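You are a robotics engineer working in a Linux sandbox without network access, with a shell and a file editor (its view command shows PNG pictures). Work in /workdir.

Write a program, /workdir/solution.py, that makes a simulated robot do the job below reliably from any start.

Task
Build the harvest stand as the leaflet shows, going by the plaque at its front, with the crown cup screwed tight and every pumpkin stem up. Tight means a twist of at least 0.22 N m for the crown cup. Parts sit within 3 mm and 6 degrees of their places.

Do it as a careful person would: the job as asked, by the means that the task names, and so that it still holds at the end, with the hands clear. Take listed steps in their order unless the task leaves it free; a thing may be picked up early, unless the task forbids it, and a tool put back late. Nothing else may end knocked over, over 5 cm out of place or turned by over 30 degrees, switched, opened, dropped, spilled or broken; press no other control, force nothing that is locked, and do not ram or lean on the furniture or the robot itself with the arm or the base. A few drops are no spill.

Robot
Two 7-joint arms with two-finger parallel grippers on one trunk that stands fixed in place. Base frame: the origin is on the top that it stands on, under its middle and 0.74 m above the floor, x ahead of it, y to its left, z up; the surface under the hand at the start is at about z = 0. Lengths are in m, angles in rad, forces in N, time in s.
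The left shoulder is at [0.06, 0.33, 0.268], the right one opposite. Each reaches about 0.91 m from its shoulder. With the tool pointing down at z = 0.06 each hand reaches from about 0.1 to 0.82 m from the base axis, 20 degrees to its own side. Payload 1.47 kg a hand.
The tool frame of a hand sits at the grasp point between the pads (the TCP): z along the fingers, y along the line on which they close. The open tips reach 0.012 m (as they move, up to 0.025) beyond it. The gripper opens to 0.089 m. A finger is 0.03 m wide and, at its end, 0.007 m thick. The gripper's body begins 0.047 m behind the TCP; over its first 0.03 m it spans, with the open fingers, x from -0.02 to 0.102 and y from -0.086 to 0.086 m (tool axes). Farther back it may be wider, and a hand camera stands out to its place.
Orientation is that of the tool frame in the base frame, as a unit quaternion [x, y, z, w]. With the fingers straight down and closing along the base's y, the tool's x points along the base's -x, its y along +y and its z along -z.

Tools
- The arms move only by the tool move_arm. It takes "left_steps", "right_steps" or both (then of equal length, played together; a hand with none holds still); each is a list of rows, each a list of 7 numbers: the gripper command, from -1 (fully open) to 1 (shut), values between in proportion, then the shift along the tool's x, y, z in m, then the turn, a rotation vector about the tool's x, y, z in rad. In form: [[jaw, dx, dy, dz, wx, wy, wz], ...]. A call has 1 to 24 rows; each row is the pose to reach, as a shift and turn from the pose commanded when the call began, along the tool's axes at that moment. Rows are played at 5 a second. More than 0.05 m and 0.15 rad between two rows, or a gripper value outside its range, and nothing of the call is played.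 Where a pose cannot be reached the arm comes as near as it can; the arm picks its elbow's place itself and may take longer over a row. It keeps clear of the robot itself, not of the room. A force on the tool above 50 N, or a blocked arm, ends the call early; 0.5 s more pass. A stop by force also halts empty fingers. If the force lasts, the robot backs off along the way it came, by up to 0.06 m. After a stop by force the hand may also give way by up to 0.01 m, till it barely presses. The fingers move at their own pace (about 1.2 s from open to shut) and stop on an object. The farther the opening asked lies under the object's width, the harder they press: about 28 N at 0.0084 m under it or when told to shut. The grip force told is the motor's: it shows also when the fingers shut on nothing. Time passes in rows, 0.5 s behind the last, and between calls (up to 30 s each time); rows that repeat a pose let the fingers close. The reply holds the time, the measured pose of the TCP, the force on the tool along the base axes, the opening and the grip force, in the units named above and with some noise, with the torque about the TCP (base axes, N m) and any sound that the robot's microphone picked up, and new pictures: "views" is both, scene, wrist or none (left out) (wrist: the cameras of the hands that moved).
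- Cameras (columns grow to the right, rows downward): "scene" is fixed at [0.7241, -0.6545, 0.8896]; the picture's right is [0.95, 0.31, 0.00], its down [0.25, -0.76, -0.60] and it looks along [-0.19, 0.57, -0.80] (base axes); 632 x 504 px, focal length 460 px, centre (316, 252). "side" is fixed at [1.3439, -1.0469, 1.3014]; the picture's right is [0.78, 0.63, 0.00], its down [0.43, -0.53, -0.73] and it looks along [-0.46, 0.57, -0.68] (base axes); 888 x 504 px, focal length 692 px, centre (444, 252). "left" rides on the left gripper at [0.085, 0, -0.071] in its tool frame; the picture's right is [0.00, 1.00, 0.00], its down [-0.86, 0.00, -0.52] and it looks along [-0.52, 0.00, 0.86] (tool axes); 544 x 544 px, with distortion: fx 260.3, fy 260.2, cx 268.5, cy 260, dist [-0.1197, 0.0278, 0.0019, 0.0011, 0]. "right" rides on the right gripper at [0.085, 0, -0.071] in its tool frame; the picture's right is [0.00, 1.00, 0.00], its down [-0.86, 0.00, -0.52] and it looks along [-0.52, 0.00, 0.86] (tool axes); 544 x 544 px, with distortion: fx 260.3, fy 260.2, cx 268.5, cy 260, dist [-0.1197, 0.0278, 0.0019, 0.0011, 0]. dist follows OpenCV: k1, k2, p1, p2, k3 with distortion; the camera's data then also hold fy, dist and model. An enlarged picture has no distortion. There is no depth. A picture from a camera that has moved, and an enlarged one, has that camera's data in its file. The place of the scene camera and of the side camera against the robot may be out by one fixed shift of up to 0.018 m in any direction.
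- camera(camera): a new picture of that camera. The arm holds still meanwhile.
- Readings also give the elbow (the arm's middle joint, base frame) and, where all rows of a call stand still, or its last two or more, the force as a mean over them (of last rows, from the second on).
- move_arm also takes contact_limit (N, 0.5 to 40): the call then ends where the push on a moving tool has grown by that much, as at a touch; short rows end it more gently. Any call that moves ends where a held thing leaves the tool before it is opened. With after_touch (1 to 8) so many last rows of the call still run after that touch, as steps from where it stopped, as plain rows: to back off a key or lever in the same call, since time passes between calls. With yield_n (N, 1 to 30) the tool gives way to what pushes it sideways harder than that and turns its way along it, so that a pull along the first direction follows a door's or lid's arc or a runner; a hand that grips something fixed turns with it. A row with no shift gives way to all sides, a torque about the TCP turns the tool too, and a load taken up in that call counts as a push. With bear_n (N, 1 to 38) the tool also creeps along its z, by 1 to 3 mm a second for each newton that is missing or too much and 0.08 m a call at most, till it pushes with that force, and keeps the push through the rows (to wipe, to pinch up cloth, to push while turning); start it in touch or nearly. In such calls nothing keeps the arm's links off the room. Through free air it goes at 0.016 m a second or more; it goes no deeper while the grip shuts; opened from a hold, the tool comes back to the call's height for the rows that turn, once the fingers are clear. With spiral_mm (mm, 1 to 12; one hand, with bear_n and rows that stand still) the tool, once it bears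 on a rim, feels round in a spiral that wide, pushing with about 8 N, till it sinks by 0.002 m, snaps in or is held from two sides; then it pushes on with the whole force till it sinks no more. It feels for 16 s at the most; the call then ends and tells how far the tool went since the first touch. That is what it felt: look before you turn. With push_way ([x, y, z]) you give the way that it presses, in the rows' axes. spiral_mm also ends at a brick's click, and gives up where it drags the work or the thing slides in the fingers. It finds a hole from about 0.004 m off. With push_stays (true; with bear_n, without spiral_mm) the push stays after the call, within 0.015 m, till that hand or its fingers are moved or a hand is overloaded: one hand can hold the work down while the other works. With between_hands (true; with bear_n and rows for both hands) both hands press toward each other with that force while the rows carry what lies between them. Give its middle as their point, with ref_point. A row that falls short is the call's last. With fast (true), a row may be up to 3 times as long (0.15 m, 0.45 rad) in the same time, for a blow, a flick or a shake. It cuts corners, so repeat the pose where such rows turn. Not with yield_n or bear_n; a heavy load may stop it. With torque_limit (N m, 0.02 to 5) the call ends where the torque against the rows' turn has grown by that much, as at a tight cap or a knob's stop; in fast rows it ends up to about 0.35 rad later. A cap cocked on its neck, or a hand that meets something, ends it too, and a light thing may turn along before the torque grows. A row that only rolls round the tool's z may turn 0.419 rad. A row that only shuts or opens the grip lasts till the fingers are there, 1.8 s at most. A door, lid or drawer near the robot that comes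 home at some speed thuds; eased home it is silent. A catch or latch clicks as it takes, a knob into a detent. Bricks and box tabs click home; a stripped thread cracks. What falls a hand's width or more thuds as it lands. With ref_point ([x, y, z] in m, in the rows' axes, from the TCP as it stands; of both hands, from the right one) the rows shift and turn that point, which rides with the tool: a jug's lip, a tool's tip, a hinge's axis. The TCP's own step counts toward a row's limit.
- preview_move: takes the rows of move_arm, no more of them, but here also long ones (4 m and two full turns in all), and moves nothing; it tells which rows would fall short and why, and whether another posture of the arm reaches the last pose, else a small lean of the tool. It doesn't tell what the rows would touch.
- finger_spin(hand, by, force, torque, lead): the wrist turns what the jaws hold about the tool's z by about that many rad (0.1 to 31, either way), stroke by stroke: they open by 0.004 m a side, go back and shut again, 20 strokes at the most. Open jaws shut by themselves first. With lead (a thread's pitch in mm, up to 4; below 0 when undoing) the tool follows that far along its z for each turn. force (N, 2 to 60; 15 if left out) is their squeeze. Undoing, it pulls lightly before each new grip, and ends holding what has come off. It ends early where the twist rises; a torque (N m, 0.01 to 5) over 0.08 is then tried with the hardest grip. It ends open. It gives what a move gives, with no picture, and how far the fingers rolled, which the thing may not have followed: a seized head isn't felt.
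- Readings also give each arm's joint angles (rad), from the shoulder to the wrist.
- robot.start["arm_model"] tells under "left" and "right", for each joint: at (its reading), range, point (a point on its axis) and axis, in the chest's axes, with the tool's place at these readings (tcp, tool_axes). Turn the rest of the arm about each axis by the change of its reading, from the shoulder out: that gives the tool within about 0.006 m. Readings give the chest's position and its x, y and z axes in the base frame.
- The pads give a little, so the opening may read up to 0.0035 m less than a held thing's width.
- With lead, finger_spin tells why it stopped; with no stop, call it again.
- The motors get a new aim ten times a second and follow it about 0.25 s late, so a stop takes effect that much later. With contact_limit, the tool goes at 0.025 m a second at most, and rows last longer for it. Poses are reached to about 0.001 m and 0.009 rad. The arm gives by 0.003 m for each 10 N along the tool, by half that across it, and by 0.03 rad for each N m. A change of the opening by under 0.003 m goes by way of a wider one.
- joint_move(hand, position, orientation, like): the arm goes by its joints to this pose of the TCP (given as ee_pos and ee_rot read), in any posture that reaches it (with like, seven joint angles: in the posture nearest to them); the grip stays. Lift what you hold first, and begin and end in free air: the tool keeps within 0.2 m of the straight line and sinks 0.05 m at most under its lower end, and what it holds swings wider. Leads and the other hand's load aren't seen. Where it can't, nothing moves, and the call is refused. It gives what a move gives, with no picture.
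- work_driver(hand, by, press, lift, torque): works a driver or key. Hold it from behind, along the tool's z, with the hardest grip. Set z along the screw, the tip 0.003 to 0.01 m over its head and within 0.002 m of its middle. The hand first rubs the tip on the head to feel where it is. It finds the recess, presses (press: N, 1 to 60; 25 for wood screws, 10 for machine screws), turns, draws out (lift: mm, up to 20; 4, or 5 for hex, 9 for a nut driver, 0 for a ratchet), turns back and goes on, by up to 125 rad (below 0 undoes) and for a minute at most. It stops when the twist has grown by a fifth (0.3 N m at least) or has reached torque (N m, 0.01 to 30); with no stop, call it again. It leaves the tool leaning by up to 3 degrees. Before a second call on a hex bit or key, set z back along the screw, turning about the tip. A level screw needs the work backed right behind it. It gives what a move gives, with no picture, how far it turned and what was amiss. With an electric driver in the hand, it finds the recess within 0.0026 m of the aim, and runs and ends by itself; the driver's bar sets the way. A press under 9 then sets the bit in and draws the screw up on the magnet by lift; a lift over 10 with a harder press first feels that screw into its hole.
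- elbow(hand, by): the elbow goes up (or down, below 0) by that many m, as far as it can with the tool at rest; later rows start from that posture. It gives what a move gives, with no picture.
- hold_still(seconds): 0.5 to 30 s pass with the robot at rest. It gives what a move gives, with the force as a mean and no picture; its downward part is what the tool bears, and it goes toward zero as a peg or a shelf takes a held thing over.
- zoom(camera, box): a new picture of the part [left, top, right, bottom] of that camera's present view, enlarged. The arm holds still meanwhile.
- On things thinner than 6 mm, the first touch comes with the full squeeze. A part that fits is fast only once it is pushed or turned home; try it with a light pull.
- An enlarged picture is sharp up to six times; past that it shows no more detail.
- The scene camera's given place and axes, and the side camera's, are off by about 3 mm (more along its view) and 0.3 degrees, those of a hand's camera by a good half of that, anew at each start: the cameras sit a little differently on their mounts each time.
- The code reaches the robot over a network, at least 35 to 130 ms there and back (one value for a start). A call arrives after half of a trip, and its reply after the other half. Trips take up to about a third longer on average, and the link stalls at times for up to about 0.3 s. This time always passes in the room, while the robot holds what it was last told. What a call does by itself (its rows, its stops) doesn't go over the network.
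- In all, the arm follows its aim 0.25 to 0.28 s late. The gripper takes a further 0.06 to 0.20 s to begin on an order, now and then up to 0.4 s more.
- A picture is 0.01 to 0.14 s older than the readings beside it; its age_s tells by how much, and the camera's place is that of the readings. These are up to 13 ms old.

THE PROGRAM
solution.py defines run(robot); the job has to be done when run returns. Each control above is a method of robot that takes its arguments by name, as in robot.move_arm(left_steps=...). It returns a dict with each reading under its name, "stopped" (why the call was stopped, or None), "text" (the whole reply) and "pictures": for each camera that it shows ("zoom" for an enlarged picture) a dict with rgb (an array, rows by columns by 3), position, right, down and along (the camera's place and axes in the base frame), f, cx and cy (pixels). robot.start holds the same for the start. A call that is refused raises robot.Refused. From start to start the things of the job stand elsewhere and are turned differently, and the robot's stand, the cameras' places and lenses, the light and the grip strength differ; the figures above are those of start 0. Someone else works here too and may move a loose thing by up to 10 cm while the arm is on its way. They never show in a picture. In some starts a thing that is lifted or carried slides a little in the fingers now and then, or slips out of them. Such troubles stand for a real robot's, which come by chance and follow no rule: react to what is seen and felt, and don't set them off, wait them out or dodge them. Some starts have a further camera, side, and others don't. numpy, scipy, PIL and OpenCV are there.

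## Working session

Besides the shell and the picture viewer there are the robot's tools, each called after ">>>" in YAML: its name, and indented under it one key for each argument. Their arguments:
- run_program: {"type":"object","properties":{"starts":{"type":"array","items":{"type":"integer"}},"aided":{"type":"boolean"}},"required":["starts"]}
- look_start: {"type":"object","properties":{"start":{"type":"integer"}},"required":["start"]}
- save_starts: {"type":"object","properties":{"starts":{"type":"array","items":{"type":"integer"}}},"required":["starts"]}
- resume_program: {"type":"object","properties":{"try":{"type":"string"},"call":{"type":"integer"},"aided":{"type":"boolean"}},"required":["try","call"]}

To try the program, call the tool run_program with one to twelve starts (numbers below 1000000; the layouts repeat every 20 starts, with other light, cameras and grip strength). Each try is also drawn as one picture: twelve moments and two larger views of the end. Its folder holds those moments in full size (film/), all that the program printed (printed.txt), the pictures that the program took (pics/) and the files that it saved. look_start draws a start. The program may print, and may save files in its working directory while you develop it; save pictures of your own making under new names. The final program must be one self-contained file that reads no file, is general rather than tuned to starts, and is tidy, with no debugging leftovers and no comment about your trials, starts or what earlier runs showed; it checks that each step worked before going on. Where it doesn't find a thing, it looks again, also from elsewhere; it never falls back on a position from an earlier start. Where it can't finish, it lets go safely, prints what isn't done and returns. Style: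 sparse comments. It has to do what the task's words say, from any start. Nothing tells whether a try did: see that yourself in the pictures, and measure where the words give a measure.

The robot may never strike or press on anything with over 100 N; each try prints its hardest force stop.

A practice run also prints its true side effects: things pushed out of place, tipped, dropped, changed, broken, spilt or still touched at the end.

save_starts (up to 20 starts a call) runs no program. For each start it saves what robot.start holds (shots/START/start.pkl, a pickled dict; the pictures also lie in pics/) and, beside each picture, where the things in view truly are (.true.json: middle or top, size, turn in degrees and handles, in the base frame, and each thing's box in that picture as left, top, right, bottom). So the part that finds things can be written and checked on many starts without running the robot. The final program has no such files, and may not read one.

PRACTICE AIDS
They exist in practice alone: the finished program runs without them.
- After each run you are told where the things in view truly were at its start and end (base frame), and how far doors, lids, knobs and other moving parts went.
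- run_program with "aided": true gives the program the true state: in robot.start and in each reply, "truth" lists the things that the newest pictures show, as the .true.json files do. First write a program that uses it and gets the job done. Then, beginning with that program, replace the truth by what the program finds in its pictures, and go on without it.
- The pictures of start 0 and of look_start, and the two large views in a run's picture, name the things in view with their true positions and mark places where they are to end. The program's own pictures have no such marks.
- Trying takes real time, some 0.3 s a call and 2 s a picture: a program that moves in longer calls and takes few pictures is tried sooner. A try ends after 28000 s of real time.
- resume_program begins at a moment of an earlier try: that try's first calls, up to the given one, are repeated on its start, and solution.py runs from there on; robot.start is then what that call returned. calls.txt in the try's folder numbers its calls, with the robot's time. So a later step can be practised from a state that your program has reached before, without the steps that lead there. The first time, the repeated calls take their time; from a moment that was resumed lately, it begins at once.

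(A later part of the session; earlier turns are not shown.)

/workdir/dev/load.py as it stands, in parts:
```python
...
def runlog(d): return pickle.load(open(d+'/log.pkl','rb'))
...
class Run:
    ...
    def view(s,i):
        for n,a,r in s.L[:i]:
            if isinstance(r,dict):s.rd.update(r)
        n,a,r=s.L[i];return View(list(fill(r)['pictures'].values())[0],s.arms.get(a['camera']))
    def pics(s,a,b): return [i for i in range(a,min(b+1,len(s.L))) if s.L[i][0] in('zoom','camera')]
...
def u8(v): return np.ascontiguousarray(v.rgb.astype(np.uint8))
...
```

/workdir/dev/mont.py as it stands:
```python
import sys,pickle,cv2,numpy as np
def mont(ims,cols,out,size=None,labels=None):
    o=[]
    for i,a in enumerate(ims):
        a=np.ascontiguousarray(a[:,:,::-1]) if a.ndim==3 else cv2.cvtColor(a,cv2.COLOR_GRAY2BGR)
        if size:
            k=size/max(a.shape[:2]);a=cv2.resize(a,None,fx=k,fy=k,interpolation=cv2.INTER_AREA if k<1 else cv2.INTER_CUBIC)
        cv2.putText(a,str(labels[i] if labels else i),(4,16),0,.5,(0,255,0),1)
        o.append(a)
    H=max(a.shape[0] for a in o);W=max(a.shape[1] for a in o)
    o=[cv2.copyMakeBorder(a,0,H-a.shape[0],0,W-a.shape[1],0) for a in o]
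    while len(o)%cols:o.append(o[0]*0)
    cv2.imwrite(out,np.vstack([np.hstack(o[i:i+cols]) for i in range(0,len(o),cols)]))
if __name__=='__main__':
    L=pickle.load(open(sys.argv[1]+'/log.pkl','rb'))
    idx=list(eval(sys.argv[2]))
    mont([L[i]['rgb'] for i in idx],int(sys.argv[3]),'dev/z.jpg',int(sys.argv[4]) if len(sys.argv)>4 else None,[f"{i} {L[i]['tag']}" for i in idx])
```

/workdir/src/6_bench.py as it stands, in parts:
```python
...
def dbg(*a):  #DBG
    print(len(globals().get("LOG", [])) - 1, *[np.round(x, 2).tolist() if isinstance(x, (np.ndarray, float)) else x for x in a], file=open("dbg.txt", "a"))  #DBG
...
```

>>> run_program:
  starts: [61,57,2,22,23,24,25,26,27,32]
  aided: true

```text
start 61: the program ran to its end; ended at 878 s after 400 calls; force stops 0; side effects: none; picture: runs/034_start61/film.png
truly, at the start (base frame, m): stand base middle [0.458, -0.035, 0.103], turned 136.0 degrees; thumb pot middle [0.827, -0.27, 0.031], turned 134.0 degrees; thyme plug middle [0.763, -0.332, 0.049], turned 134.0 degrees; baby pumpkin middle [0.691, -0.402, 0.029], turned 134.0 degrees; thumb pot middle [0.761, -0.202, 0.031], turned 134.0 degrees; thyme plug middle [0.697, -0.264, 0.049], turned 134.0 degrees; baby pumpkin middle [0.625, -0.333, 0.029], turned 174.0 degrees; thumb pot middle [0.696, -0.133, 0.031], turned 134.0 degrees; thyme plug middle [0.631, -0.195, 0.049], turned 134.0 degrees; baby pumpkin middle [0.559, -0.265, 0.029], turned -146.0 degrees; long spacer middle [0.06, 0.152, 0.056], turned 135.0 degrees; short spacer middle [0.11, 0.202, 0.033], turned 135.0 degrees; round deck middle [0.199, 0.093, 0.02], turned 135.0 degrees; candle cup middle [0.343, 0.117, 0.019], turned 135.0 degrees; beeswax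 candle middle [0.238, 0.221, 0.031], turned 135.0 degrees; candle cup middle [0.29, 0.17, 0.019], turned 135.0 degrees
truly, at the end (base frame, m): stand base middle [0.458, -0.035, 0.103], turned 136.0 degrees; thumb pot middle [0.541, -0.055, 0.047], turned -169.0 degrees; thyme plug middle [0.763, -0.332, 0.049], turned 134.0 degrees; baby pumpkin middle [0.691, -0.402, 0.029], turned 134.0 degrees; thumb pot middle [0.398, -0.097, 0.047], turned -7.0 degrees; thyme plug middle [0.697, -0.264, 0.049], turned 134.0 degrees; baby pumpkin middle [0.625, -0.333, 0.029], turned 174.0 degrees; thumb pot middle [0.435, 0.048, 0.048], turned 107.0 degrees; thyme plug middle [0.482, -0.181, 0.019], turned -92.0 degrees; baby pumpkin middle [0.559, -0.265, 0.029], turned -146.0 degrees; long spacer middle [0.06, 0.152, 0.056], turned 135.0 degrees; short spacer middle [0.11, 0.202, 0.033], turned 135.0 degrees; round deck middle [0.199, 0.093, 0.02], turned 135.0 degrees; candle cup middle [0.343, 0.117, 0.019], turned 135.0 degrees; beeswax candle middle [0.238, 0.221, 0.031], turned 135.0 degrees; candle cup middle [0.29, 0.17, 0.019], turned 135.0 degrees
Stopping, as one thyme plug is nowhere to be seen. Not in place: thyme plug, thyme plug, thyme plug, white pumpkin, white pumpkin, white pumpkin, long spacer, round deck, candle cup, candle cup, candle, candle, orange pumpkin, orange pumpkin, short spacer, crown cup, orange pumpkin.
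real 1523 cpu 305

start 57: the program ran to its end; ended at 1436 s after 869 calls; force stops 0; side effects: harvest orange0 on the floor; picture: runs/034_start57/film.png
truly, at the start (base frame, m): stand base middle [0.437, -0.045, 0.103], turned 136.0 degrees; thumb pot middle [0.796, -0.233, 0.031], turned 139.0 degrees; thyme plug middle [0.737, -0.3, 0.049], turned 139.0 degrees; baby pumpkin middle [0.672, -0.376, 0.029], turned 139.0 degrees; thumb pot middle [0.724, -0.171, 0.031], turned 139.0 degrees; thyme plug middle [0.665, -0.238, 0.049], turned 139.0 degrees; baby pumpkin middle [0.6, -0.314, 0.029], turned 179.0 degrees; thumb pot middle [0.652, -0.108, 0.031], turned 139.0 degrees; thyme plug middle [0.593, -0.176, 0.049], turned 139.0 degrees; baby pumpkin middle [0.528, -0.252, 0.029], turned -141.0 degrees; long spacer middle [0.06, 0.152, 0.056], turned 135.0 degrees; short spacer middle [0.11, 0.202, 0.033], turned 135.0 degrees; round deck middle [0.199, 0.093, 0.02], turned 135.0 degrees; candle cup middle [0.343, 0.117, 0.019], turned 135.0 degrees; beeswax candle middle [0.238, 0.221, 0.031], turned 135.0 degrees; candle cup middle [0.29, 0.17, 0.019], turned 135.0 degrees
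truly, at the end (base frame, m): stand base middle [0.437, -0.045, 0.103], turned 136.0 degrees; thumb pot middle [0.52, -0.064, 0.047], turned -174.0 degrees; thyme plug middle [0.519, -0.064, 0.07], turned -155.0 degrees; baby pumpkin middle [0.462, -0.125, 0.045], turned 5.0 degrees; thumb pot middle [0.379, -0.106, 0.047], turned 135.0 degrees; thyme plug middle [0.378, -0.106, 0.07], turned 21.0 degrees; baby pumpkin middle [0.355, -0.024, 0.045], turned 14.0 degrees; thumb pot middle [0.414, 0.037, 0.047], turned -175.0 degrees; thyme plug middle [0.412, 0.037, 0.07], turned -163.0 degrees; baby pumpkin middle [0.497, 0.016, 0.045], turned 4.0 degrees; long spacer middle [0.438, -0.045, 0.072], turned -44.0 degrees; short spacer middle [0.11, 0.202, 0.033], turned 135.0 degrees; round deck middle [0.438, -0.045, 0.131], turned 46.0 degrees; candle cup middle [0.399, -0.007, 0.138], turned 111.0 degrees; beeswax candle middle [0.399, -0.007, 0.154], turned -130.0 degrees; candle cup middle [0.477, -0.082, 0.138], turned 91.0 degrees
Stopping, as one orange pumpkin is nowhere to be seen. Not in place: orange pumpkin, orange pumpkin, short spacer, crown cup, orange pumpkin.
real 2246 cpu 295

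start 2: the program ran to its end; ended at 1425 s after 849 calls; force stops 0; side effects: none; picture: runs/034_start2/film.png
truly, at the start (base frame, m): stand base middle [0.487, -0.04, 0.103], turned 90.0 degrees; thumb pot middle [0.594, -0.448, 0.031], turned 95.0 degrees; thyme plug middle [0.505, -0.456, 0.049], turned 95.0 degrees; baby pumpkin middle [0.405, -0.465, 0.029], turned 95.0 degrees; thumb pot middle [0.585, -0.354, 0.031], turned 95.0 degrees; thyme plug middle [0.496, -0.361, 0.049], turned 95.0 degrees; baby pumpkin middle [0.396, -0.371, 0.029], turned 135.0 degrees; thumb pot middle [0.577, -0.259, 0.031], turned 95.0 degrees; thyme plug middle [0.488, -0.267, 0.049], turned 95.0 degrees; baby pumpkin middle [0.388, -0.276, 0.029], turned 175.0 degrees; long spacer middle [0.346, 0.364, 0.056], turned 90.0 degrees; short spacer middle [0.416, 0.364, 0.033], turned 90.0 degrees; round deck middle [0.403, 0.224, 0.02], turned 90.0 degrees; candle cup middle [0.521, 0.139, 0.019], turned 90.0 degrees; beeswax candle middle [0.521, 0.287, 0.031], turned 90.0 degrees; candle cup middle [0.521, 0.214, 0.019], turned 90.0 degrees
truly, at the end (base frame, m): stand base middle [0.487, -0.04, 0.103], turned 90.0 degrees; thumb pot middle [0.531, -0.113, 0.047], turned 85.0 degrees; thyme plug middle [0.403, -0.04, 0.07], turned 176.0 degrees; baby pumpkin middle [0.444, -0.113, 0.045], turned 6.0 degrees; thumb pot middle [0.403, -0.041, 0.047], turned 154.0 degrees; thyme plug middle [0.533, -0.113, 0.07], turned 111.0 degrees; baby pumpkin middle [0.445, 0.033, 0.045], turned -145.0 degrees; thumb pot middle [0.529, 0.033, 0.047], turned 86.0 degrees; thyme plug middle [0.531, 0.033, 0.07], turned 75.0 degrees; baby pumpkin middle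 [0.572, -0.04, 0.045], turned -83.0 degrees; long spacer middle [0.488, -0.04, 0.071], turned -180.0 degrees; short spacer middle [0.488, -0.04, 0.168], turned 90.0 degrees; round deck middle [0.488, -0.04, 0.131], turned -180.0 degrees; candle cup middle [0.488, 0.014, 0.138], turned -22.0 degrees; beeswax candle middle [0.489, 0.014, 0.154], turned 69.0 degrees; candle cup middle [0.488, -0.093, 0.138], turned -95.0 degrees
The stand is built: the crown cup bore 0.35 N m, and the loose parts sit within 3.0 mm of their places.
real 2289 cpu 217

start 22: the program ran to its end; ended at 1377 s after 825 calls; force stops 0; side effects: harvest orange0 on the floor; picture: runs/034_start22/film.png
truly, at the start (base frame, m): stand base middle [0.487, -0.04, 0.103], turned 90.0 degrees; thumb pot middle [0.594, -0.448, 0.031], turned 95.0 degrees; thyme plug middle [0.505, -0.456, 0.049], turned 95.0 degrees; baby pumpkin middle [0.405, -0.465, 0.029], turned 95.0 degrees; thumb pot middle [0.585, -0.354, 0.031], turned 95.0 degrees; thyme plug middle [0.496, -0.361, 0.049], turned 95.0 degrees; baby pumpkin middle [0.396, -0.371, 0.029], turned 135.0 degrees; thumb pot middle [0.577, -0.259, 0.031], turned 95.0 degrees; thyme plug middle [0.488, -0.267, 0.049], turned 95.0 degrees; baby pumpkin middle [0.388, -0.276, 0.029], turned 175.0 degrees; long spacer middle [0.346, 0.364, 0.056], turned 90.0 degrees; short spacer middle [0.416, 0.364, 0.033], turned 90.0 degrees; round deck middle [0.403, 0.224, 0.02], turned 90.0 degrees; candle cup middle [0.521, 0.139, 0.019], turned 90.0 degrees; beeswax candle middle [0.521, 0.287, 0.031], turned 90.0 degrees; candle cup middle [0.521, 0.214, 0.019], turned 90.0 degrees
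truly, at the end (base frame, m): stand base middle [0.487, -0.041, 0.103], turned 90.0 degrees; thumb pot middle [0.53, -0.113, 0.047], turned 86.0 degrees; thyme plug middle [0.531, -0.114, 0.07], turned 93.0 degrees; baby pumpkin middle [0.445, -0.115, 0.045], turned 66.0 degrees; thumb pot middle [0.403, -0.042, 0.047], turned 156.0 degrees; thyme plug middle [0.402, -0.042, 0.07], turned -164.0 degrees; baby pumpkin middle [0.443, 0.032, 0.045], turned -176.0 degrees; thumb pot middle [0.53, 0.033, 0.047], turned 86.0 degrees; thyme plug middle [0.531, 0.033, 0.07], turned 73.0 degrees; baby pumpkin middle [0.571, -0.042, 0.045], turned 145.0 degrees; long spacer middle [0.487, -0.041, 0.072], turned -180.0 degrees; short spacer middle [0.416, 0.364, 0.033], turned 90.0 degrees; round deck middle [0.488, -0.041, 0.131], turned -180.0 degrees; candle cup middle [0.487, 0.013, 0.138], turned 67.0 degrees; beeswax candle middle [0.487, 0.013, 0.154], turned 71.0 degrees; candle cup middle [0.488, -0.095, 0.138], turned 52.0 degrees
Stopping, as one orange pumpkin is nowhere to be seen. Not in place: orange pumpkin, orange pumpkin, short spacer, crown cup, orange pumpkin.
real 2109 cpu 229

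start 23: the program ran to its end; ended at 942 s after 464 calls; force stops 0; side effects: harvest thyme1 on the floor; picture: runs/034_start23/film.png
truly, at the start (base frame, m): stand base middle [0.507, -0.046, 0.103], turned 89.0 degrees; thumb pot middle [0.604, -0.439, 0.031], turned 93.0 degrees; thyme plug middle [0.515, -0.444, 0.049], turned 93.0 degrees; baby pumpkin middle [0.414, -0.45, 0.029], turned 93.0 degrees; thumb pot middle [0.599, -0.345, 0.031], turned 93.0 degrees; thyme plug middle [0.509, -0.349, 0.049], turned 93.0 degrees; baby pumpkin middle [0.409, -0.355, 0.029], turned 133.0 degrees; thumb pot middle [0.593, -0.25, 0.031], turned 93.0 degrees; thyme plug middle [0.504, -0.254, 0.049], turned 93.0 degrees; baby pumpkin middle [0.404, -0.26, 0.029], turned 173.0 degrees; long spacer middle [0.354, 0.368, 0.056], turned 90.0 degrees; short spacer middle [0.424, 0.367, 0.033], turned 90.0 degrees; round deck middle [0.411, 0.227, 0.02], turned 90.0 degrees; candle cup middle [0.528, 0.142, 0.019], turned 90.0 degrees; beeswax candle middle [0.529, 0.29, 0.031], turned 90.0 degrees; candle cup middle [0.529, 0.217, 0.019], turned 90.0 degrees
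truly, at the end (base frame, m): stand base middle [0.507, -0.046, 0.103], turned 89.0 degrees; thumb pot middle [0.547, -0.12, 0.047], turned 82.0 degrees; thyme plug middle [0.422, -0.047, 0.07], turned 77.0 degrees; baby pumpkin middle [0.414, -0.45, 0.029], turned 93.0 degrees; thumb pot middle [0.421, -0.046, 0.047], turned 151.0 degrees; thyme plug middle [0.522, 0.037, -0.72], turned -54.0 degrees; baby pumpkin middle [0.409, -0.355, 0.029], turned 133.0 degrees; thumb pot middle [0.549, 0.026, 0.047], turned 83.0 degrees; thyme plug middle [0.55, 0.026, 0.07], turned 70.0 degrees; baby pumpkin middle [0.404, -0.26, 0.029], turned 173.0 degrees; long spacer middle [0.354, 0.368, 0.056], turned 90.0 degrees; short spacer middle [0.424, 0.367, 0.033], turned 90.0 degrees; round deck middle [0.411, 0.227, 0.02], turned 90.0 degrees; candle cup middle [0.528, 0.142, 0.019], turned 90.0 degrees; beeswax candle middle [0.529, 0.29, 0.031], turned 90.0 degrees; candle cup middle [0.529, 0.217, 0.019], turned 90.0 degrees
Stopping, as one thyme plug is nowhere to be seen. Not in place: thyme plug, white pumpkin, white pumpkin, white pumpkin, long spacer, round deck, candle cup, candle cup, candle, candle, orange pumpkin, orange pumpkin, short spacer, crown cup, orange pumpkin.
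real 1602 cpu 271

start 24: the program ran to its end; ended at 1286 s after 760 calls; force stops 0; side effects: harvest orange0 on the floor; picture: runs/034_start24/film.png
truly, at the start (base frame, m): stand base middle [0.482, -0.047, 0.103], turned 91.0 degrees; thumb pot middle [0.582, -0.43, 0.031], turned 92.0 degrees; thyme plug middle [0.493, -0.433, 0.049], turned 92.0 degrees; baby pumpkin middle [0.393, -0.437, 0.029], turned 92.0 degrees; thumb pot middle [0.579, -0.335, 0.031], turned 92.0 degrees; thyme plug middle [0.49, -0.338, 0.049], turned 92.0 degrees; baby pumpkin middle [0.389, -0.342, 0.029], turned 132.0 degrees; thumb pot middle [0.575, -0.24, 0.031], turned 92.0 degrees; thyme plug middle [0.486, -0.243, 0.049], turned 92.0 degrees; baby pumpkin middle [0.386, -0.247, 0.029], turned 172.0 degrees; long spacer middle [0.368, 0.377, 0.056], turned 86.0 degrees; short spacer middle [0.438, 0.372, 0.033], turned 86.0 degrees; round deck middle [0.414, 0.233, 0.02], turned 86.0 degrees; candle cup middle [0.526, 0.14, 0.019], turned 86.0 degrees; beeswax candle middle [0.537, 0.287, 0.031], turned 86.0 degrees; candle cup middle [0.531, 0.215, 0.019], turned 86.0 degrees
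truly, at the end (base frame, m): stand base middle [0.482, -0.047, 0.103], turned 91.0 degrees; thumb pot middle [0.527, -0.12, 0.047], turned 79.0 degrees; thyme plug middle [0.529, -0.119, 0.07], turned 95.0 degrees; baby pumpkin middle [0.441, -0.121, 0.045], turned -7.0 degrees; thumb pot middle [0.397, -0.049, 0.047], turned 136.0 degrees; thyme plug middle [0.398, -0.049, 0.07], turned 164.0 degrees; baby pumpkin middle [0.567, -0.046, 0.045], turned 163.0 degrees; thumb pot middle [0.524, 0.026, 0.047], turned 83.0 degrees; thyme plug middle [0.526, 0.025, 0.07], turned 72.0 degrees; baby pumpkin middle [0.439, 0.026, 0.045], turned 7.0 degrees; long spacer middle [0.483, -0.047, 0.072], turned -180.0 degrees; short spacer middle [0.438, 0.372, 0.033], turned 86.0 degrees; round deck middle [0.482, -0.047, 0.131], turned -180.0 degrees; candle cup middle [0.482, 0.008, 0.138], turned 65.0 degrees; beeswax candle middle [0.483, 0.008, 0.154], turned 65.0 degrees; candle cup middle [0.483, -0.102, 0.138], turned 126.0 degrees
Stopping, as one orange pumpkin is nowhere to be seen. Not in place: orange pumpkin, orange pumpkin, short spacer, crown cup, orange pumpkin.
real 2148 cpu 297

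start 25: the program ran to its end; ended at 1586 s after 865 calls; force stops 0; side effects: none; picture: runs/034_start25/film.png
truly, at the start (base frame, m): stand base middle [0.49, -0.045, 0.103], turned 88.0 degrees; thumb pot middle [0.593, -0.436, 0.031], turned 92.0 degrees; thyme plug middle [0.504, -0.439, 0.049], turned 92.0 degrees; baby pumpkin middle [0.403, -0.442, 0.029], turned 92.0 degrees; thumb pot middle [0.59, -0.341, 0.031], turned 92.0 degrees; thyme plug middle [0.501, -0.344, 0.049], turned 92.0 degrees; baby pumpkin middle [0.401, -0.347, 0.029], turned 132.0 degrees; thumb pot middle [0.588, -0.246, 0.031], turned 92.0 degrees; thyme plug middle [0.499, -0.249, 0.049], turned 92.0 degrees; baby pumpkin middle [0.398, -0.251, 0.029], turned 172.0 degrees; long spacer middle [0.351, 0.363, 0.056], turned 93.0 degrees; short spacer middle [0.421, 0.366, 0.033], turned 93.0 degrees; round deck middle [0.414, 0.225, 0.02], turned 93.0 degrees; candle cup middle [0.536, 0.146, 0.019], turned 93.0 degrees; beeswax candle middle [0.529, 0.293, 0.031], turned 93.0 degrees; candle cup middle [0.533, 0.221, 0.019], turned 93.0 degrees
truly, at the end (base frame, m): stand base middle [0.49, -0.045, 0.103], turned 89.0 degrees; thumb pot middle [0.53, -0.119, 0.047], turned 80.0 degrees; thyme plug middle [0.531, -0.119, 0.07], turned 83.0 degrees; baby pumpkin middle [0.445, -0.116, 0.045], turned 59.0 degrees; thumb pot middle [0.404, -0.042, 0.047], turned 130.0 degrees; thyme plug middle [0.533, 0.029, 0.07], turned -167.0 degrees; baby pumpkin middle [0.449, 0.03, 0.045], turned -140.0 degrees; thumb pot middle [0.534, 0.028, 0.047], turned 80.0 degrees; thyme plug middle [0.404, -0.042, 0.07], turned -169.0 degrees; baby pumpkin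 middle [0.575, -0.047, 0.045], turned 140.0 degrees; long spacer middle [0.49, -0.045, 0.071], turned 178.0 degrees; short spacer middle [0.49, -0.045, 0.168], turned -3.0 degrees; round deck middle [0.49, -0.045, 0.131], turned 177.0 degrees; candle cup middle [0.493, 0.011, 0.138], turned 62.0 degrees; beeswax candle middle [0.493, 0.01, 0.154], turned 40.0 degrees; candle cup middle [0.488, -0.098, 0.138], turned 50.0 degrees
The stand is built: the crown cup bore 0.27 N m, and the loose parts sit within 1.2 mm of their places.
real 2423 cpu 232

start 26: the program ran to its end; ended at 2380 s after 1350 calls; force stops 0; side effects: none; picture: runs/034_start26/film.png
truly, at the start (base frame, m): stand base middle [0.503, -0.048, 0.103], turned 88.0 degrees; thumb pot middle [0.588, -0.482, 0.031], turned 87.0 degrees; thyme plug middle [0.499, -0.476, 0.049], turned 87.0 degrees; baby pumpkin middle [0.398, -0.471, 0.029], turned 87.0 degrees; thumb pot middle [0.593, -0.387, 0.031], turned 87.0 degrees; thyme plug middle [0.504, -0.381, 0.049], turned 87.0 degrees; baby pumpkin middle [0.404, -0.375, 0.029], turned 127.0 degrees; thumb pot middle [0.599, -0.292, 0.031], turned 87.0 degrees; thyme plug middle [0.51, -0.286, 0.049], turned 87.0 degrees; baby pumpkin middle [0.41, -0.28, 0.029], turned 167.0 degrees; long spacer middle [0.346, 0.379, 0.056], turned 91.0 degrees; short spacer middle [0.416, 0.381, 0.033], turned 91.0 degrees; round deck middle [0.406, 0.241, 0.02], turned 91.0 degrees; candle cup middle [0.526, 0.158, 0.019], turned 91.0 degrees; beeswax candle middle [0.522, 0.306, 0.031], turned 91.0 degrees; candle cup middle [0.524, 0.233, 0.019], turned 91.0 degrees
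truly, at the end (base frame, m): stand base middle [0.503, -0.048, 0.103], turned 88.0 degrees; thumb pot middle [0.542, -0.122, 0.047], turned 84.0 degrees; thyme plug middle [0.542, -0.122, 0.07], turned -47.0 degrees; baby pumpkin middle [0.464, 0.027, 0.045], turned 144.0 degrees; thumb pot middle [0.417, -0.044, 0.047], turned 154.0 degrees; thyme plug middle [0.417, -0.044, 0.07], turned 166.0 degrees; baby pumpkin middle [0.457, -0.12, 0.045], turned 40.0 degrees; thumb pot middle [0.548, 0.024, 0.047], turned 84.0 degrees; thyme plug middle [0.549, 0.023, 0.07], turned 73.0 degrees; baby pumpkin middle [0.587, -0.05, 0.045], turned -135.0 degrees; long spacer middle [0.503, -0.048, 0.072], turned 178.0 degrees; short spacer middle [0.416, 0.381, 0.033], turned 91.0 degrees; round deck middle [0.503, -0.047, 0.131], turned 178.0 degrees; candle cup middle [0.502, -0.102, 0.138], turned -111.0 degrees; beeswax candle middle [0.504, 0.007, 0.154], turned -160.0 degrees; candle cup middle [0.505, 0.007, 0.138], turned 22.0 degrees
Stopping, as the candle could not be set in its place. Not in place: candle, orange pumpkin, orange pumpkin, short spacer, crown cup, orange pumpkin.
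real 3544 cpu 409

start 27: the program ran to its end; ended at 1175 s after 707 calls; force stops 0; side effects: harvest orange0 on the floor; picture: runs/034_start27/film.png
truly, at the start (base frame, m): stand base middle [0.453, -0.045, 0.103], turned 95.0 degrees; thumb pot middle [0.595, -0.444, 0.031], turned 93.0 degrees; thyme plug middle [0.506, -0.449, 0.049], turned 93.0 degrees; baby pumpkin middle [0.406, -0.454, 0.029], turned 93.0 degrees; thumb pot middle [0.59, -0.35, 0.031], turned 93.0 degrees; thyme plug middle [0.501, -0.354, 0.049], turned 93.0 degrees; baby pumpkin middle [0.401, -0.359, 0.029], turned 133.0 degrees; thumb pot middle [0.585, -0.255, 0.031], turned 93.0 degrees; thyme plug middle [0.496, -0.259, 0.049], turned 93.0 degrees; baby pumpkin middle [0.396, -0.264, 0.029], turned 173.0 degrees; long spacer middle [0.35, 0.365, 0.056], turned 90.0 degrees; short spacer middle [0.42, 0.365, 0.033], turned 90.0 degrees; round deck middle [0.407, 0.225, 0.02], turned 90.0 degrees; candle cup middle [0.525, 0.14, 0.019], turned 90.0 degrees; beeswax candle middle [0.525, 0.288, 0.031], turned 90.0 degrees; candle cup middle [0.525, 0.215, 0.019], turned 90.0 degrees
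truly, at the end (base frame, m): stand base middle [0.453, -0.045, 0.103], turned 95.0 degrees; thumb pot middle [0.501, -0.114, 0.047], turned 88.0 degrees; thyme plug middle [0.5, -0.115, 0.07], turned -93.0 degrees; baby pumpkin middle [0.417, -0.12, 0.045], turned -2.0 degrees; thumb pot middle [0.368, -0.052, 0.047], turned 157.0 degrees; thyme plug middle [0.368, -0.051, 0.07], turned 168.0 degrees; baby pumpkin middle [0.405, 0.024, 0.045], turned -134.0 degrees; thumb pot middle [0.489, 0.032, 0.047], turned 88.0 degrees; thyme plug middle [0.489, 0.034, 0.07], turned 87.0 degrees; baby pumpkin middle [0.537, -0.039, 0.045], turned 23.0 degrees; long spacer middle [0.453, -0.045, 0.072], turned 95.0 degrees; short spacer middle [0.42, 0.365, 0.033], turned 90.0 degrees; round deck middle [0.453, -0.044, 0.131], turned 95.0 degrees; candle cup middle [0.448, 0.009, 0.138], turned 75.0 degrees; beeswax candle middle [0.448, 0.01, 0.154], turned 0.0 degrees; candle cup middle [0.458, -0.099, 0.138], turned 65.0 degrees
Stopping, as one orange pumpkin is nowhere to be seen. Not in place: orange pumpkin, orange pumpkin, short spacer, crown cup, orange pumpkin.
real 1930 cpu 219

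start 32: the program ran to its end; ended at 1470 s after 816 calls; force stops 0; side effects: none; picture: runs/034_start32/film.png
truly, at the start (base frame, m): stand base middle [0.492, -0.045, 0.103], turned 91.0 degrees; thumb pot middle [0.603, -0.428, 0.031], turned 93.0 degrees; thyme plug middle [0.514, -0.432, 0.049], turned 93.0 degrees; baby pumpkin middle [0.413, -0.438, 0.029], turned 93.0 degrees; thumb pot middle [0.598, -0.334, 0.031], turned 93.0 degrees; thyme plug middle [0.509, -0.337, 0.049], turned 93.0 degrees; baby pumpkin middle [0.409, -0.342, 0.029], turned 133.0 degrees; thumb pot middle [0.594, -0.239, 0.031], turned 93.0 degrees; thyme plug middle [0.505, -0.242, 0.049], turned 93.0 degrees; baby pumpkin middle [0.405, -0.247, 0.029], turned 173.0 degrees; long spacer middle [0.347, 0.364, 0.056], turned 93.0 degrees; short spacer middle [0.417, 0.368, 0.033], turned 93.0 degrees; round deck middle [0.412, 0.228, 0.02], turned 93.0 degrees; candle cup middle [0.534, 0.149, 0.019], turned 93.0 degrees; beeswax candle middle [0.526, 0.297, 0.031], turned 93.0 degrees; candle cup middle [0.53, 0.224, 0.019], turned 93.0 degrees
truly, at the end (base frame, m): stand base middle [0.492, -0.045, 0.103], turned 90.0 degrees; thumb pot middle [0.536, -0.119, 0.047], turned 85.0 degrees; thyme plug middle [0.538, -0.12, 0.07], turned 85.0 degrees; baby pumpkin middle [0.451, -0.118, 0.045], turned -7.0 degrees; thumb pot middle [0.407, -0.046, 0.047], turned 153.0 degrees; thyme plug middle [0.408, -0.047, 0.07], turned 20.0 degrees; baby pumpkin middle [0.449, 0.027, 0.045], turned -137.0 degrees; thumb pot middle [0.535, 0.028, 0.047], turned 83.0 degrees; thyme plug middle [0.536, 0.029, 0.07], turned 77.0 degrees; baby pumpkin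 middle [0.576, -0.045, 0.045], turned 132.0 degrees; long spacer middle [0.492, -0.045, 0.071], turned -180.0 degrees; short spacer middle [0.493, -0.046, 0.168], turned 90.0 degrees; round deck middle [0.492, -0.045, 0.131], turned -90.0 degrees; candle cup middle [0.493, 0.01, 0.138], turned 64.0 degrees; beeswax candle middle [0.492, 0.01, 0.154], turned 64.0 degrees; candle cup middle [0.493, -0.099, 0.138], turned 55.0 degrees
The stand is built: the crown cup bore 0.33 N m, and the loose parts sit within 2.6 mm of their places.
real 2498 cpu 216
```

```bash
cd /workdir; cat dev/show.sh; for s in 2 32; do echo == $s; grep check runs/034_start$s/dbg.txt | tail -20 | grep -v plug | cut -c1-70; done; grep -h DROP runs/034*/dbg.txt | awk '{print $3,$4}' | sort | uniq -c; sh dev/show.sh 034_start61 | head -30
```

```text
for d in "$@"; do echo "== $d"; grep -v -E '^[0-9]+ +(held|far|pick|down|support|placed|calib|plaque|check|stock|stand|spin|started|twist) |gap [0-9.]+ [0-9]|tilt -?0|^    ' /workdir/runs/$d/dbg.txt | cut -c1-130; done
== 2
845    check thumb pot [-1.27, -0.12] 0.0
845    check thumb pot [0.19, -2.15] 0.0
845    check thumb pot [1.17, 0.61] 0.0
845    check white pumpkin [-0.76, 0.1] -0.0
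845    check white pumpkin [-0.53, -0.73] -0.0
845    check white pumpkin [0.15, 0.35] -0.0
845    check long spacer [0.78, -0.29] 0.3
845    check round deck [1.36, 0.6] 0.9
845    check candle cup [1.29, 0.85] -0.0
845    check candle cup [1.03, 1.66] -0.0
845    check candle [0.52, -0.33] -0.0
845    check candle [0.04, -0.31] -0.0
845    check orange pumpkin [0.91, -1.05] -0.0
845    check orange pumpkin [0.87, 0.27] -0.0
845    check short spacer [1.17, 0.64] 0.29
845    check crown cup [-0.2, -0.07] -0.0
845    check orange pumpkin [0.25, 0.74] -0.0
== 32
812    check thumb pot [0.61, -0.05] -0.0
812    check thumb pot [0.14, -0.64] -0.0
812    check thumb pot [0.79, -0.92] -0.0
812    check white pumpkin [-1.57, 0.15] -0.0
812    check white pumpkin [-0.74, -0.8] -0.0
812    check white pumpkin [1.7, 1.95] -0.0
812    check long spacer [-0.12, 0.35] -0.22
812    check round deck [0.13, -0.01] -0.26
812    check candle cup [0.48, -0.39] 0.0
812    check candle cup [0.43, -0.25] 0.0
812    check candle [0.44, 0.99] 0.0
812    check candle [-0.09, 0.76] 0.0
812    check orange pumpkin [-1.04, 0.07] 0.0
812    check orange pumpkin [-0.18, 0.62] 0.0
812    check short spacer [0.21, -0.41] -0.2
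812    check crown cup [-0.03, 0.15] -0.0
812    check orange pumpkin [0.45, -0.22] -0.0
      1 candle 1
      1 candle 2
      3 candle cup
      1 crown cup
      5 orange pumpkin
      1 round deck
      9 thyme plug
      6 white pumpkin
== 034_start61
67 missing []
149 DROP thyme plug 3
152 TROUBLE the right hand is empty
161    glimpse thyme plug [538.2, -152.34, 15.0] 0.47
161    glimpse thyme plug [348.7, 109.66, 39.0] 0.22
161    glimpse thyme plug [531.7, -141.84, 40.0] 0.21
168    examined thyme plug [537.7, -153.34, 15.0] 82.04 0.48
168    righting cost 18.58
168 RIGHT thyme plug right [526.02, -157.72, 48.79] [20.53, -1.91] -34.38 41.15
170    at [0.48, -0.08, 3.81] [-0.2, -0.8, 1.3]
172    gap 32.7 [0.9, -0.1, 0.8]
173 TROUBLE the right hand is empty
183    glimpse thyme plug [537.8, -152.74, 15.0] 0.46
183    glimpse thyme plug [347.8, 109.76, 38.0] 0.24
183    glimpse thyme plug [628.8, -182.24, 24.0] 0.1
190    examined thyme plug [537.3, -152.74, 15.0] 81.41 0.47
190    righting cost 18.38
190 RIGHT thyme plug right [525.8, -157.51, 48.94] [22.5, -1.91] -34.38 41.2
192    at [0.7, -0.79, 3.46] [-0.4, -0.8, 1.2]
194    gap 33.1 [0.0, 0.0, 0.0]
195 TROUBLE the right hand is empty
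205    glimpse thyme plug [536.8, -153.74, 15.5] 0.45
205    glimpse thyme plug [349.8, 108.76, 38.5] 0.23
205    glimpse thyme plug [405.8, -97.74, 78.0] 0.1
212    examined thyme plug [537.8, -154.24, 15.0] 82.04 0.48
212    nudge cost 2.27
212 NUDGE thyme plug right [572.33, -119.71, 41.76] [529.91, -162.14, 41.76] [45.0, 0.0]
215    pushed [-42.53, -43.19, -0.06] [-1.5, 0.0, -0.7]
223    glimpse thyme plug [497.01, -186.19, 15.5] 0.38
```

```bash
cd /workdir && cat src/4_arm.py | sed -n 1,192p
```

```text
# ---------------------------------------------------------------- the arms

OPEN = 0.089
HIGH = 0.34
PAD = 0.012
HOP = 6
CAMERA_SEAT = (0.085, 0.0, -0.071)
UPPER_ARM, FOREARM = 0.2977, 0.351


class Trouble(Exception):
    """Something did not work and may be tried again."""


class GiveUp(Exception):
    """The job cannot be finished."""


def persist(action, *arguments):
    for _ in range(3):
        with suppress(Trouble):
            return action(*arguments)
    return action(*arguments)


class Arm:
    def __init__(self, robot, readings, name):
        self.robot, self.readings, self.name = robot, readings, name
        self.side = 1 if name == "left" else -1
        self.model = {key: np.array(value) for key, value in robot.start["arm_model"][name].items()}
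        self.chest = pose(robot.start["chest position"])
        self.shoulder = apply(self.chest, self.model["point"][0])
        self.opening, self.loaded = OPEN, False
        self.room_behind = 0.0
        self.mishaps = []
        self.mount, self.cast = np.eye(4), PLATE_CAST
        given = View(robot.start["pictures"][name]).nominal
        self.camera = pose(CAMERA_SEAT, turn_of(inverse(self.tool) @ given))
        self.camera_shift = given[:3, 3] - apply(self.tool, CAMERA_SEAT)
        self.lens = View(robot.start["pictures"][name], self)

    def read(self, what):
        return np.array(self.readings[f"{self.name}_{what}"])

    @property
    def tool(self):
        return pose(self.read("ee_pos"), Rotation.from_quat(self.read("ee_rot")).as_rotvec())

    @property
    def gap(self):
        return float(self.read("finger_gap"))

    def call(self, control, **arguments):
        reply = getattr(self.robot, control)(**arguments)
        self.readings.update(reply)
        if self.loaded and self.gap < self.opening + 0.004:
            self.loaded = False
            raise Trouble(f"the {self.name} hand is empty")
        return reply

    def look(self, points=None):
        """A picture of the hand camera, enlarged on the given points if there are any."""
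        size = np.array(self.lens.rgb.shape[1::-1])
        pixels = np.array([0 * size, size]) if points is None else self.view_from(self.tool).project(points)
        pixels = np.clip(pixels, 0, size)
        half = max(np.ptp(pixels, axis=0).max() / 2, size.max() / 12)
        if half < 0.45 * size.min():
            middle = np.clip((pixels.min(0) + pixels.max(0)) / 2, half, size - half)
            box = np.r_[middle - half, middle + half].tolist()
            view = View(self.call("zoom", camera=self.name, box=box)["pictures"]["zoom"], self)
        else:
            view = View(self.call("camera", camera=self.name)["pictures"][self.name], self)
        self.readings[f"{self.name}_ee_pos"] = view.tool[:3, 3]
        self.readings[f"{self.name}_ee_rot"] = Rotation.from_rotvec(turn_of(view.tool)).as_quat()
        return view

    def view_from(self, T):
        """The camera as it would stand with the tool at T."""
        view = copy(self.lens)
        view.tool, view.nominal, view.mount, view.gap = T, T @ self.camera, self.mount, self.gap
        return view

    def rows(self, poses):
        jaw = float(np.clip(1 - 2 * self.opening / OPEN, -1, 1))
        steps = [inverse(self.tool) @ T for T in poses]
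        return {f"{self.name}_steps": [[jaw] + T[:3, 3].tolist() + turn_of(T).tolist() for T in steps]}

    def play(self, poses, **options):
        """Moves through the poses; gives the reason if that was cut short."""
        while poses:
            rows, last = [], self.tool
            while poses and len(rows) < 24:
                step = inverse(last) @ poses[0]
                n = int(max(norm(step[:3, 3]) / 0.048, norm(turn_of(step)) / 0.14)) + 1
                last = between(last, poses[0], n)[0]
                if norm(turn_of(inverse(self.tool) @ last)) > 1.8:
                    break
                rows.append(last)
                poses = poses[1:] if n == 1 else poses
            stopped = self.call("move_arm", **self.rows(rows), **options)["stopped"]
            if stopped:
                return stopped
        return None

    def bearing(self, position):
        return np.arctan2(position[1] - self.shoulder[1], position[0] - self.shoulder[0])

    def wrist(self, T):
        """The wrist's centre and its roll for a tool pose, with the elbow up."""
        axis = T[:3, 2]
        flange = T[:3, 3] - 0.247 * axis
        ahead = heading(self.bearing(flange)) - 0.4 * UP
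        ahead = unit(ahead - (ahead @ axis) * axis)
        return flange - 0.076 * ahead, np.arctan2(ahead @ T[:3, 1], ahead @ T[:3, 0])

    def strain(self, T):
        """Zero for an easy pose, above one where the arm is overstretched, overturned or leans far back."""
        centre, roll = self.wrist(T)
        span = centre - self.shoulder
        bend = (UPPER_ARM ** 2 + span @ span - FOREARM ** 2) / (2 * UPPER_ARM * norm(span))
        lean = np.arctan2(span[2], norm(span[:2])) + np.arccos(np.clip(bend, -1, 1)) + 0.177 - PI / 2
        return max(0, (norm(span) - 0.59) / 0.048, (0.22 - norm(span[:2])) / 0.05,
                   (abs(roll) - 2.4) / 0.45, (lean - 0.38 - self.room_behind) / 0.18)

    def crossing(self, A, B):
        """Level poses from under A to under B, HOP of them to a swing, rolling the wrist the way that it can."""
        a, b = ([self.bearing(T[:3, 3]), norm((T[:3, 3] - self.shoulder)[:2]), *hand_angles(T)] for T in (A, B))
        turn = self.wrist(B)[1] - self.wrist(A)[1] + b[0] - a[0]
        turn += wrap(b[2] - a[2] - turn)
        b[2] = a[2] + turn
        lean = max(abs(a[3]), abs(b[3]))
        swings = int(max(norm((B - A)[:2, 3]) / 0.22, abs(turn) * (0.3 + 1.5 * lean), abs(b[3] - a[3]) / 0.5)) + 1
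        return [hand_pose(self.shoulder * [1, 1, 0] + reach * heading(bearing), yaw, tilt)
                for bearing, reach, yaw, tilt in np.linspace(a, b, HOP * swings + 1)]

    def move(self, *poses, **options):
        """Moves through the poses and eases into the last."""
        last = poses[-1]
        back = ([self.tool, *poses][-2] - last)[:3, 3]
        easing = [pose(unit(back) * rest) @ last for rest in (0.012, 0.003) if norm(back) > 1.5 * rest]
        self.confirm(last, self.play([*poses[:-1], *easing, last, last], **options))

    def confirm(self, T, stopped):
        if norm((self.tool - T)[:3, 3]) > (0.003 if stopped else 0.01):
            raise self.mishap(T, f"was stopped: {stopped}" if stopped else "fell short")

    def mishap(self, T, what):
        """Notes a pose that is better avoided from now on."""
        self.mishaps.append(T)
        return Trouble(f"the {self.name} hand {what}")

    def settle(self, T, point, within):
        """Corrects the pose until a point of the tool frame stands right over its place."""
        for _ in range(6):
            if np.abs(apply(self.tool, point) - apply(T, point))[:2].max() < within:
                break
            self.move(T)

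    def set_opening(self, opening):
        self.opening, self.loaded = min(opening, OPEN), False
        self.play([self.tool] * 2)

    def grip(self, width, slack=0.0):
        self.set_opening(width - slack - 0.014)
        if not -0.008 - slack < self.gap - width < 0.004 + slack:
            raise self.mishap(self.tool, "did not get a hold")
        self.loaded = True

    def tool_at(self, joints):
        T = self.chest
        for point, axis, turn in zip(self.model["point"], self.model["axis"], joints - self.model["at"]):
            T = T @ about(point, turn * axis)
        return T @ pose(self.model["tcp"], Rotation.from_matrix(self.model["tool_axes"].T).as_rotvec())

    def swing(self, T):
        """Goes to T, by the joints if it can, ending with the elbow straight over the line from shoulder to wrist."""
        def miss(joints):
            error = inverse(T) @ self.tool_at(joints)
            return np.r_[error[:3, 3], 0.2 * turn_of(error), joints[2]]

        guess = [-self.side * self.bearing(T[:3, 3]), 0, 0, 1.8, 0, 1.3, self.side * self.wrist(T)[1]]
        try:
            reply = self.call("joint_move", hand=self.name, position=T[:3, 3].tolist(),
                              orientation=Rotation.from_matrix(T[:3, :3]).as_quat().tolist(),
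                              like=least_squares(miss, guess).x.tolist())
        except self.robot.Refused:
            dbg("REFUSED", self.name, self.tool[:3, 3], np.array(hand_angles(self.tool)), self.read("joint angles"), "to", T[:3, 3], np.array(hand_angles(T)), least_squares(miss, guess).x, float(self.strain(T)))  #DBG
            self.move(T)
        else:
            self.confirm(T, reply["stopped"])
```

```bash
cd /workdir && sh dev/show.sh 034_start61 | sed -n 31,60p | grep -v 'glimpse.* 0\.[012][0-9]*$'; sh dev/show.sh 034_start26 | grep -v glimpse | awk '/DROP candle [0-9]/{f=1} f' | head -24 | cut -c1-110
cat > dev/slips.py <<'E'
from load import *
import re
for f in sorted(glob.glob('/workdir/runs/0*/dbg.txt')):
    d=f.split('/')[-2];cur=None;drop=-99;right=-99
    try:L=runlog(os.path.dirname(f))
    except Exception:continue
    for l in open(f):
        m=re.match(r'(\d+) (\S.*?) (left|right) tilt',l)
        if m:cur=m[2];hand=m[3];right=-99
        w=l.split()
        if len(w)<2 or not w[0].isdigit():continue
        if w[1]=='DROP':drop=int(w[0])
        if w[1]=='RIGHT':right=1
        if 'hand is empty' in l and right<0 and (int(w[0])-drop>5 or (cur=='orange pumpkin' and d>'033')):
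            i=int(w[0]) if int(w[0])-drop>5 else drop+1
            prev=[r for _,_,r in L[:i] if isinstance(r,dict) and hand+'_ee_pos' in r][-1];r=L[i][2]
            if hand+'_ee_pos' in r:print(d,i,'DELIB' if i==drop+1 else 'nat',cur,L[i][0],np.array(prev[hand+'_ee_pos']),np.array(r[hand+'_ee_pos']),'%.1f s'%(r['time_s']-prev['time_s']))
E
cd dev; python3 slips.py
```

```text
230    examined thyme plug [496.51, -185.19, 15.5] 78.56 0.4
230    righting cost 21.43
230 RIGHT thyme plug right [481.7, -185.94, 49.9] [-177.08, -10.03] 63.03 41.2
233    at [-0.9, -0.76, -0.4] [0.0, -0.1, -0.4]
235    gap 36.8 [-1.2, -0.7, 1.4]
236 TROUBLE the right hand is empty
248    glimpse thyme plug [500.8, -183.74, 15.0] 0.39
255    examined thyme plug [500.3, -183.74, 18.0] 90.0 0.34
262    glimpse thyme plug [500.23, -183.7, 18.0] 0.34
269    examined thyme plug [500.23, -183.7, 18.5] 90.0 0.34
276    glimpse thyme plug [499.51, -183.78, 17.0] 0.4
283    examined thyme plug [499.01, -183.78, 16.5] 87.14 0.33
290    glimpse thyme plug [499.43, -183.03, 15.5] 0.38
297    examined thyme plug [498.43, -183.53, 16.5] 76.11 0.34
700 DROP candle 2
703 TROUBLE the left hand is empty
719    examined candle [513.66, 348.81, 23.0] 92.86 0.87
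719    righting cost 1.1
719 RIGHT candle left [510.93, 366.89, 39.65] [98.6, -26.26] 63.03 30.0
721    at [-1.03, 0.31, 0.25] [0.3, 0.2, -0.3]
723    gap 30.0 [0.0, -0.1, -0.2]
731    set down [501.25, 367.49, 8.0] [80.0, 63.03] [-1.31, 1.74, -0.76] [-0.1, 0.3, 0.8]
745    examined candle [499.84, 368.77, 31.52] 0.0 1.06
767 TROUBLE the candle did not go down to its seat
774    set down [501.25, 367.49, 8.0] [120.0, 0.11] [-0.14, -0.35, 0.5] [0.4, -0.2, 0.9]
783    examined candle [502.19, 366.8, 31.53] 0.0 1.05
814 TROUBLE the candle did not go down to its seat
821    set down [501.25, 367.49, 8.0] [120.0, 0.07] [1.63, -0.64, -0.1] [0.4, -0.1, -0.2]
830    examined candle [503.39, 366.32, 31.92] 0.0 1.06
862 TROUBLE the candle did not go down to its seat
869    set down [501.25, 367.49, 8.0] [120.0, 0.38] [1.0, -1.01, 1.03] [0.2, 0.0, -0.4]
878    examined candle [503.2, 365.3, 31.62] 0.0 1.05
908 TROUBLE the candle did not go down to its seat
915    set down [501.25, 367.49, 8.0] [120.0, 0.32] [-1.02, 0.23, 3.54] [-0.5, -0.4, 0.5]
924    examined candle [500.75, 366.8, 31.62] 0.0 1.06
955 TROUBLE the candle did not go down to its seat
962    set down [501.25, 367.49, 8.0] [120.0, 0.41] [0.3, 0.33, 0.52] [0.3, 0.7, -0.1]
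971    examined candle [502.61, 366.92, 32.12] 0.0 1.05
019_start12 232 nat white pumpkin move_arm [ 0.41 -0.34  0.05] [ 0.41 -0.34  0.06] 1.4 s
022_start2 89 nat long spacer move_arm [ 0.48 -0.04  0.21] [ 0.48 -0.04  0.18] 1.8 s
025_start17 1150 nat orange pumpkin joint_move [0.35 0.22 0.19] [0.4  0.08 0.27] 2.0 s
025_start3 195 nat thyme plug move_arm [ 0.5  -0.26  0.09] [ 0.5  -0.26  0.2 ] 2.2 s
025_start3 524 nat candle cup move_arm [0.53 0.22 0.06] [0.53 0.22 0.21] 2.1 s
025_start6 507 nat white pumpkin move_arm [ 0.43 -0.39  0.05] [ 0.43 -0.39  0.06] 1.3 s
025_start6 694 nat candle cup move_arm [0.52 0.23 0.06] [0.52 0.23 0.2 ] 2.3 s
026_start31 340 nat round deck joint_move [0.41 0.23 0.14] [0.46 0.16 0.19] 2.0 s
027_start11 262 nat white pumpkin move_arm [ 0.4  -0.46  0.06] [ 0.4  -0.46  0.14] 1.8 s
027_start8 570 nat round deck move_arm [0.42 0.22 0.07] [0.42 0.22 0.14] 2.2 s
028_start31 405 nat candle cup move_arm [0.52 0.14 0.06] [0.52 0.14 0.25] 1.8 s
028_start31 533 nat orange pumpkin move_arm [0.6  0.13 0.04] [0.6  0.13 0.06] 1.4 s
028_start45 341 nat candle cup move_arm [0.54 0.14 0.06] [0.54 0.14 0.27] 2.5 s
028_start46 124 nat thumb pot move_arm [ 0.59 -0.48  0.06] [ 0.59 -0.48  0.08] 1.4 s
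028_start46 279 nat white pumpkin move_arm [ 0.4  -0.47  0.06] [ 0.4  -0.47  0.14] 2.1 s
033_start12 867 nat crown cup move_arm [0.59 0.37 0.07] [0.59 0.37 0.09] 1.0 s
033_start14 689 nat candle cup move_arm [ 0.39 -0.46  0.06] [ 0.39 -0.45  0.13] 2.0 s
033_start16 345 nat white pumpkin move_arm [ 0.4  -0.46  0.04] [ 0.4  -0.46  0.06] 1.4 s
033_start16 661 DELIB orange pumpkin move_arm [0.6  0.14 0.27] [ 0.53 -0.04  0.27] 2.2 s
033_start18 670 DELIB orange pumpkin move_arm [0.6  0.14 0.2 ] [0.6  0.03 0.27] 2.3 s
033_start6 767 DELIB orange pumpkin move_arm [0.6  0.15 0.27] [ 0.56 -0.05  0.27] 2.2 s
033_start63 464 nat long spacer move_arm [ 0.6  -0.44  0.13] [ 0.6  -0.44  0.16] 1.3 s
033_start63 558 nat candle cup move_arm [0.53 0.14 0.04] [0.53 0.14 0.06] 1.4 s
033_start63 928 nat orange pumpkin move_arm [ 0.51 -0.05  0.27] [ 0.51 -0.05  0.29] 2.1 s
034_start2 225 nat thyme plug joint_move [ 0.5  -0.23  0.25] [ 0.44 -0.09  0.25] 1.5 s
034_start22 700 DELIB orange pumpkin move_arm [0.6  0.13 0.27] [ 0.54 -0.04  0.27] 2.2 s
034_start23 317 nat thyme plug move_arm [ 0.6  -0.43  0.09] [ 0.6  -0.44  0.16] 2.0 s
034_start23 344 nat thyme plug joint_move [ 0.6  -0.27  0.16] [ 0.59 -0.21  0.17] 1.2 s
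034_start24 632 DELIB orange pumpkin move_arm [0.6  0.13 0.27] [ 0.54 -0.05  0.27] 2.2 s
034_start25 597 DELIB orange pumpkin move_arm [0.61 0.22 0.22] [0.54 0.07 0.27] 2.2 s
034_start27 583 DELIB orange pumpkin move_arm [0.6  0.13 0.27] [ 0.51 -0.04  0.27] 2.4 s
034_start57 709 DELIB orange pumpkin move_arm [0.4  0.17 0.27] [ 0.48 -0.01  0.27] 2.2 s
```

```bash
cd /workdir && grep -v -E 'stock|glimpse|stand ' runs/034_start26/dbg.txt | awk '/candle cup (left|right) tilt/{f=1} f' | head -48 | cut -c1-110; cd dev; python3 - <<'E'
from load import *
R=Run('034_start26');A=R.pics(752,767)[-4:]
Q=Run('034_start61');B=Q.pics(249,255)[-3:]+Q.pics(237,248)[-1:]
mont([u8(R.view(i)) for i in A]+[u8(Q.view(i)) for i in B],4,'z.jpg',340,A+B)
E
```

```text
489 candle cup left tilt 0.0 [-50.0, -71.92]
492   far 0.9
494   pick [526.12, 158.25, 8.0] 0.91
496    gap 43.9 28.1 [-0.28, -0.99, -0.3] [-0.8, -0.4, 0.9]
498    held [0.41, 0.07, 0.0] [0.0, -0.0, -0.0] 0.92 43.9
499 DROP candle cup 3
502 TROUBLE the left hand is empty
526    examined candle cup [518.36, 133.05, 20.0] 2.45 0.78
526    check thumb pot [-0.29, -0.55] -0.0
526    check thumb pot [-0.64, 0.52] -0.0
526    check thumb pot [-0.83, 0.59] -0.0
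526    check thyme plug [-0.07, -1.2] -0.0
526    check thyme plug [-0.42, -0.45] -0.0
526    check thyme plug [0.08, 1.27] -0.0
526    check white pumpkin [-1.43, 0.51] -0.0
526    check white pumpkin [0.35, -0.18] 0.0
526    check white pumpkin [-1.03, 0.34] -0.0
526    check long spacer [-0.37, -0.4] 0.22
526    check round deck [-0.38, -0.07] -0.1
526 candle cup left tilt 0.0 [40.0, -111.92]
528   far 0.62
530   pick [519.72, 134.54, 9.0] 0.6
532    gap 44.4 27.5 [0.54, -0.67, 0.7] [0.8, -0.7, 0.8]
534    held [0.92, -0.12, 0.0] [0.0, 0.0, -0.0] 0.6 44.4
538    support [-0.04, -0.08] -0.01 0.95 463
539    held [0.21, 0.56, -0.0] [-0.0, 0.0, 0.0] 0.66 44.4
541    held [-0.07, -0.22, -0.0] [0.0, -0.0, 0.0] 0.63 44.4
542    down [0.13, 0.15, 3.6] [-0.2, -0.2, 0.8]
542 TROUBLE the candle cup did not go down to its seat
549    set down [406.28, 240.56, 8.0] [100.0, -0.19] [1.03, 1.33, 1.03] [-0.3, 0.0, 1.0]
562    examined candle cup [408.3, 238.96, 20.6] 3.76 0.79
572    check thumb pot [-0.29, -0.55] -0.0
572    check thumb pot [-0.63, 0.52] -0.0
572    check thumb pot [-0.83, 0.59] -0.0
572    check thyme plug [-0.08, -1.2] -0.0
572    check thyme plug [-0.43, -0.45] -0.0
572    check thyme plug [0.09, 1.26] -0.0
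572    check white pumpkin [-1.43, 0.52] -0.0
572    check white pumpkin [0.35, -0.19] -0.0
572    check white pumpkin [-1.03, 0.35] -0.0
572    check long spacer [-0.37, -0.4] 0.22
572    check round deck [-0.15, -0.07] -0.11
572 candle cup left tilt 0.0 [-40.0, -112.21]
578   far 0.87
580   pick [524.62, 233.18, 8.0] 0.92
582    gap 43.7 28.4 [0.06, -0.21, 0.3] [0.4, -1.0, 0.1]
584    held [-0.04, 0.08, 0.0] [0.0, -0.0, -0.0] 0.95 43.7
589    support [0.33, -0.29] -0.27 0.95 467
```

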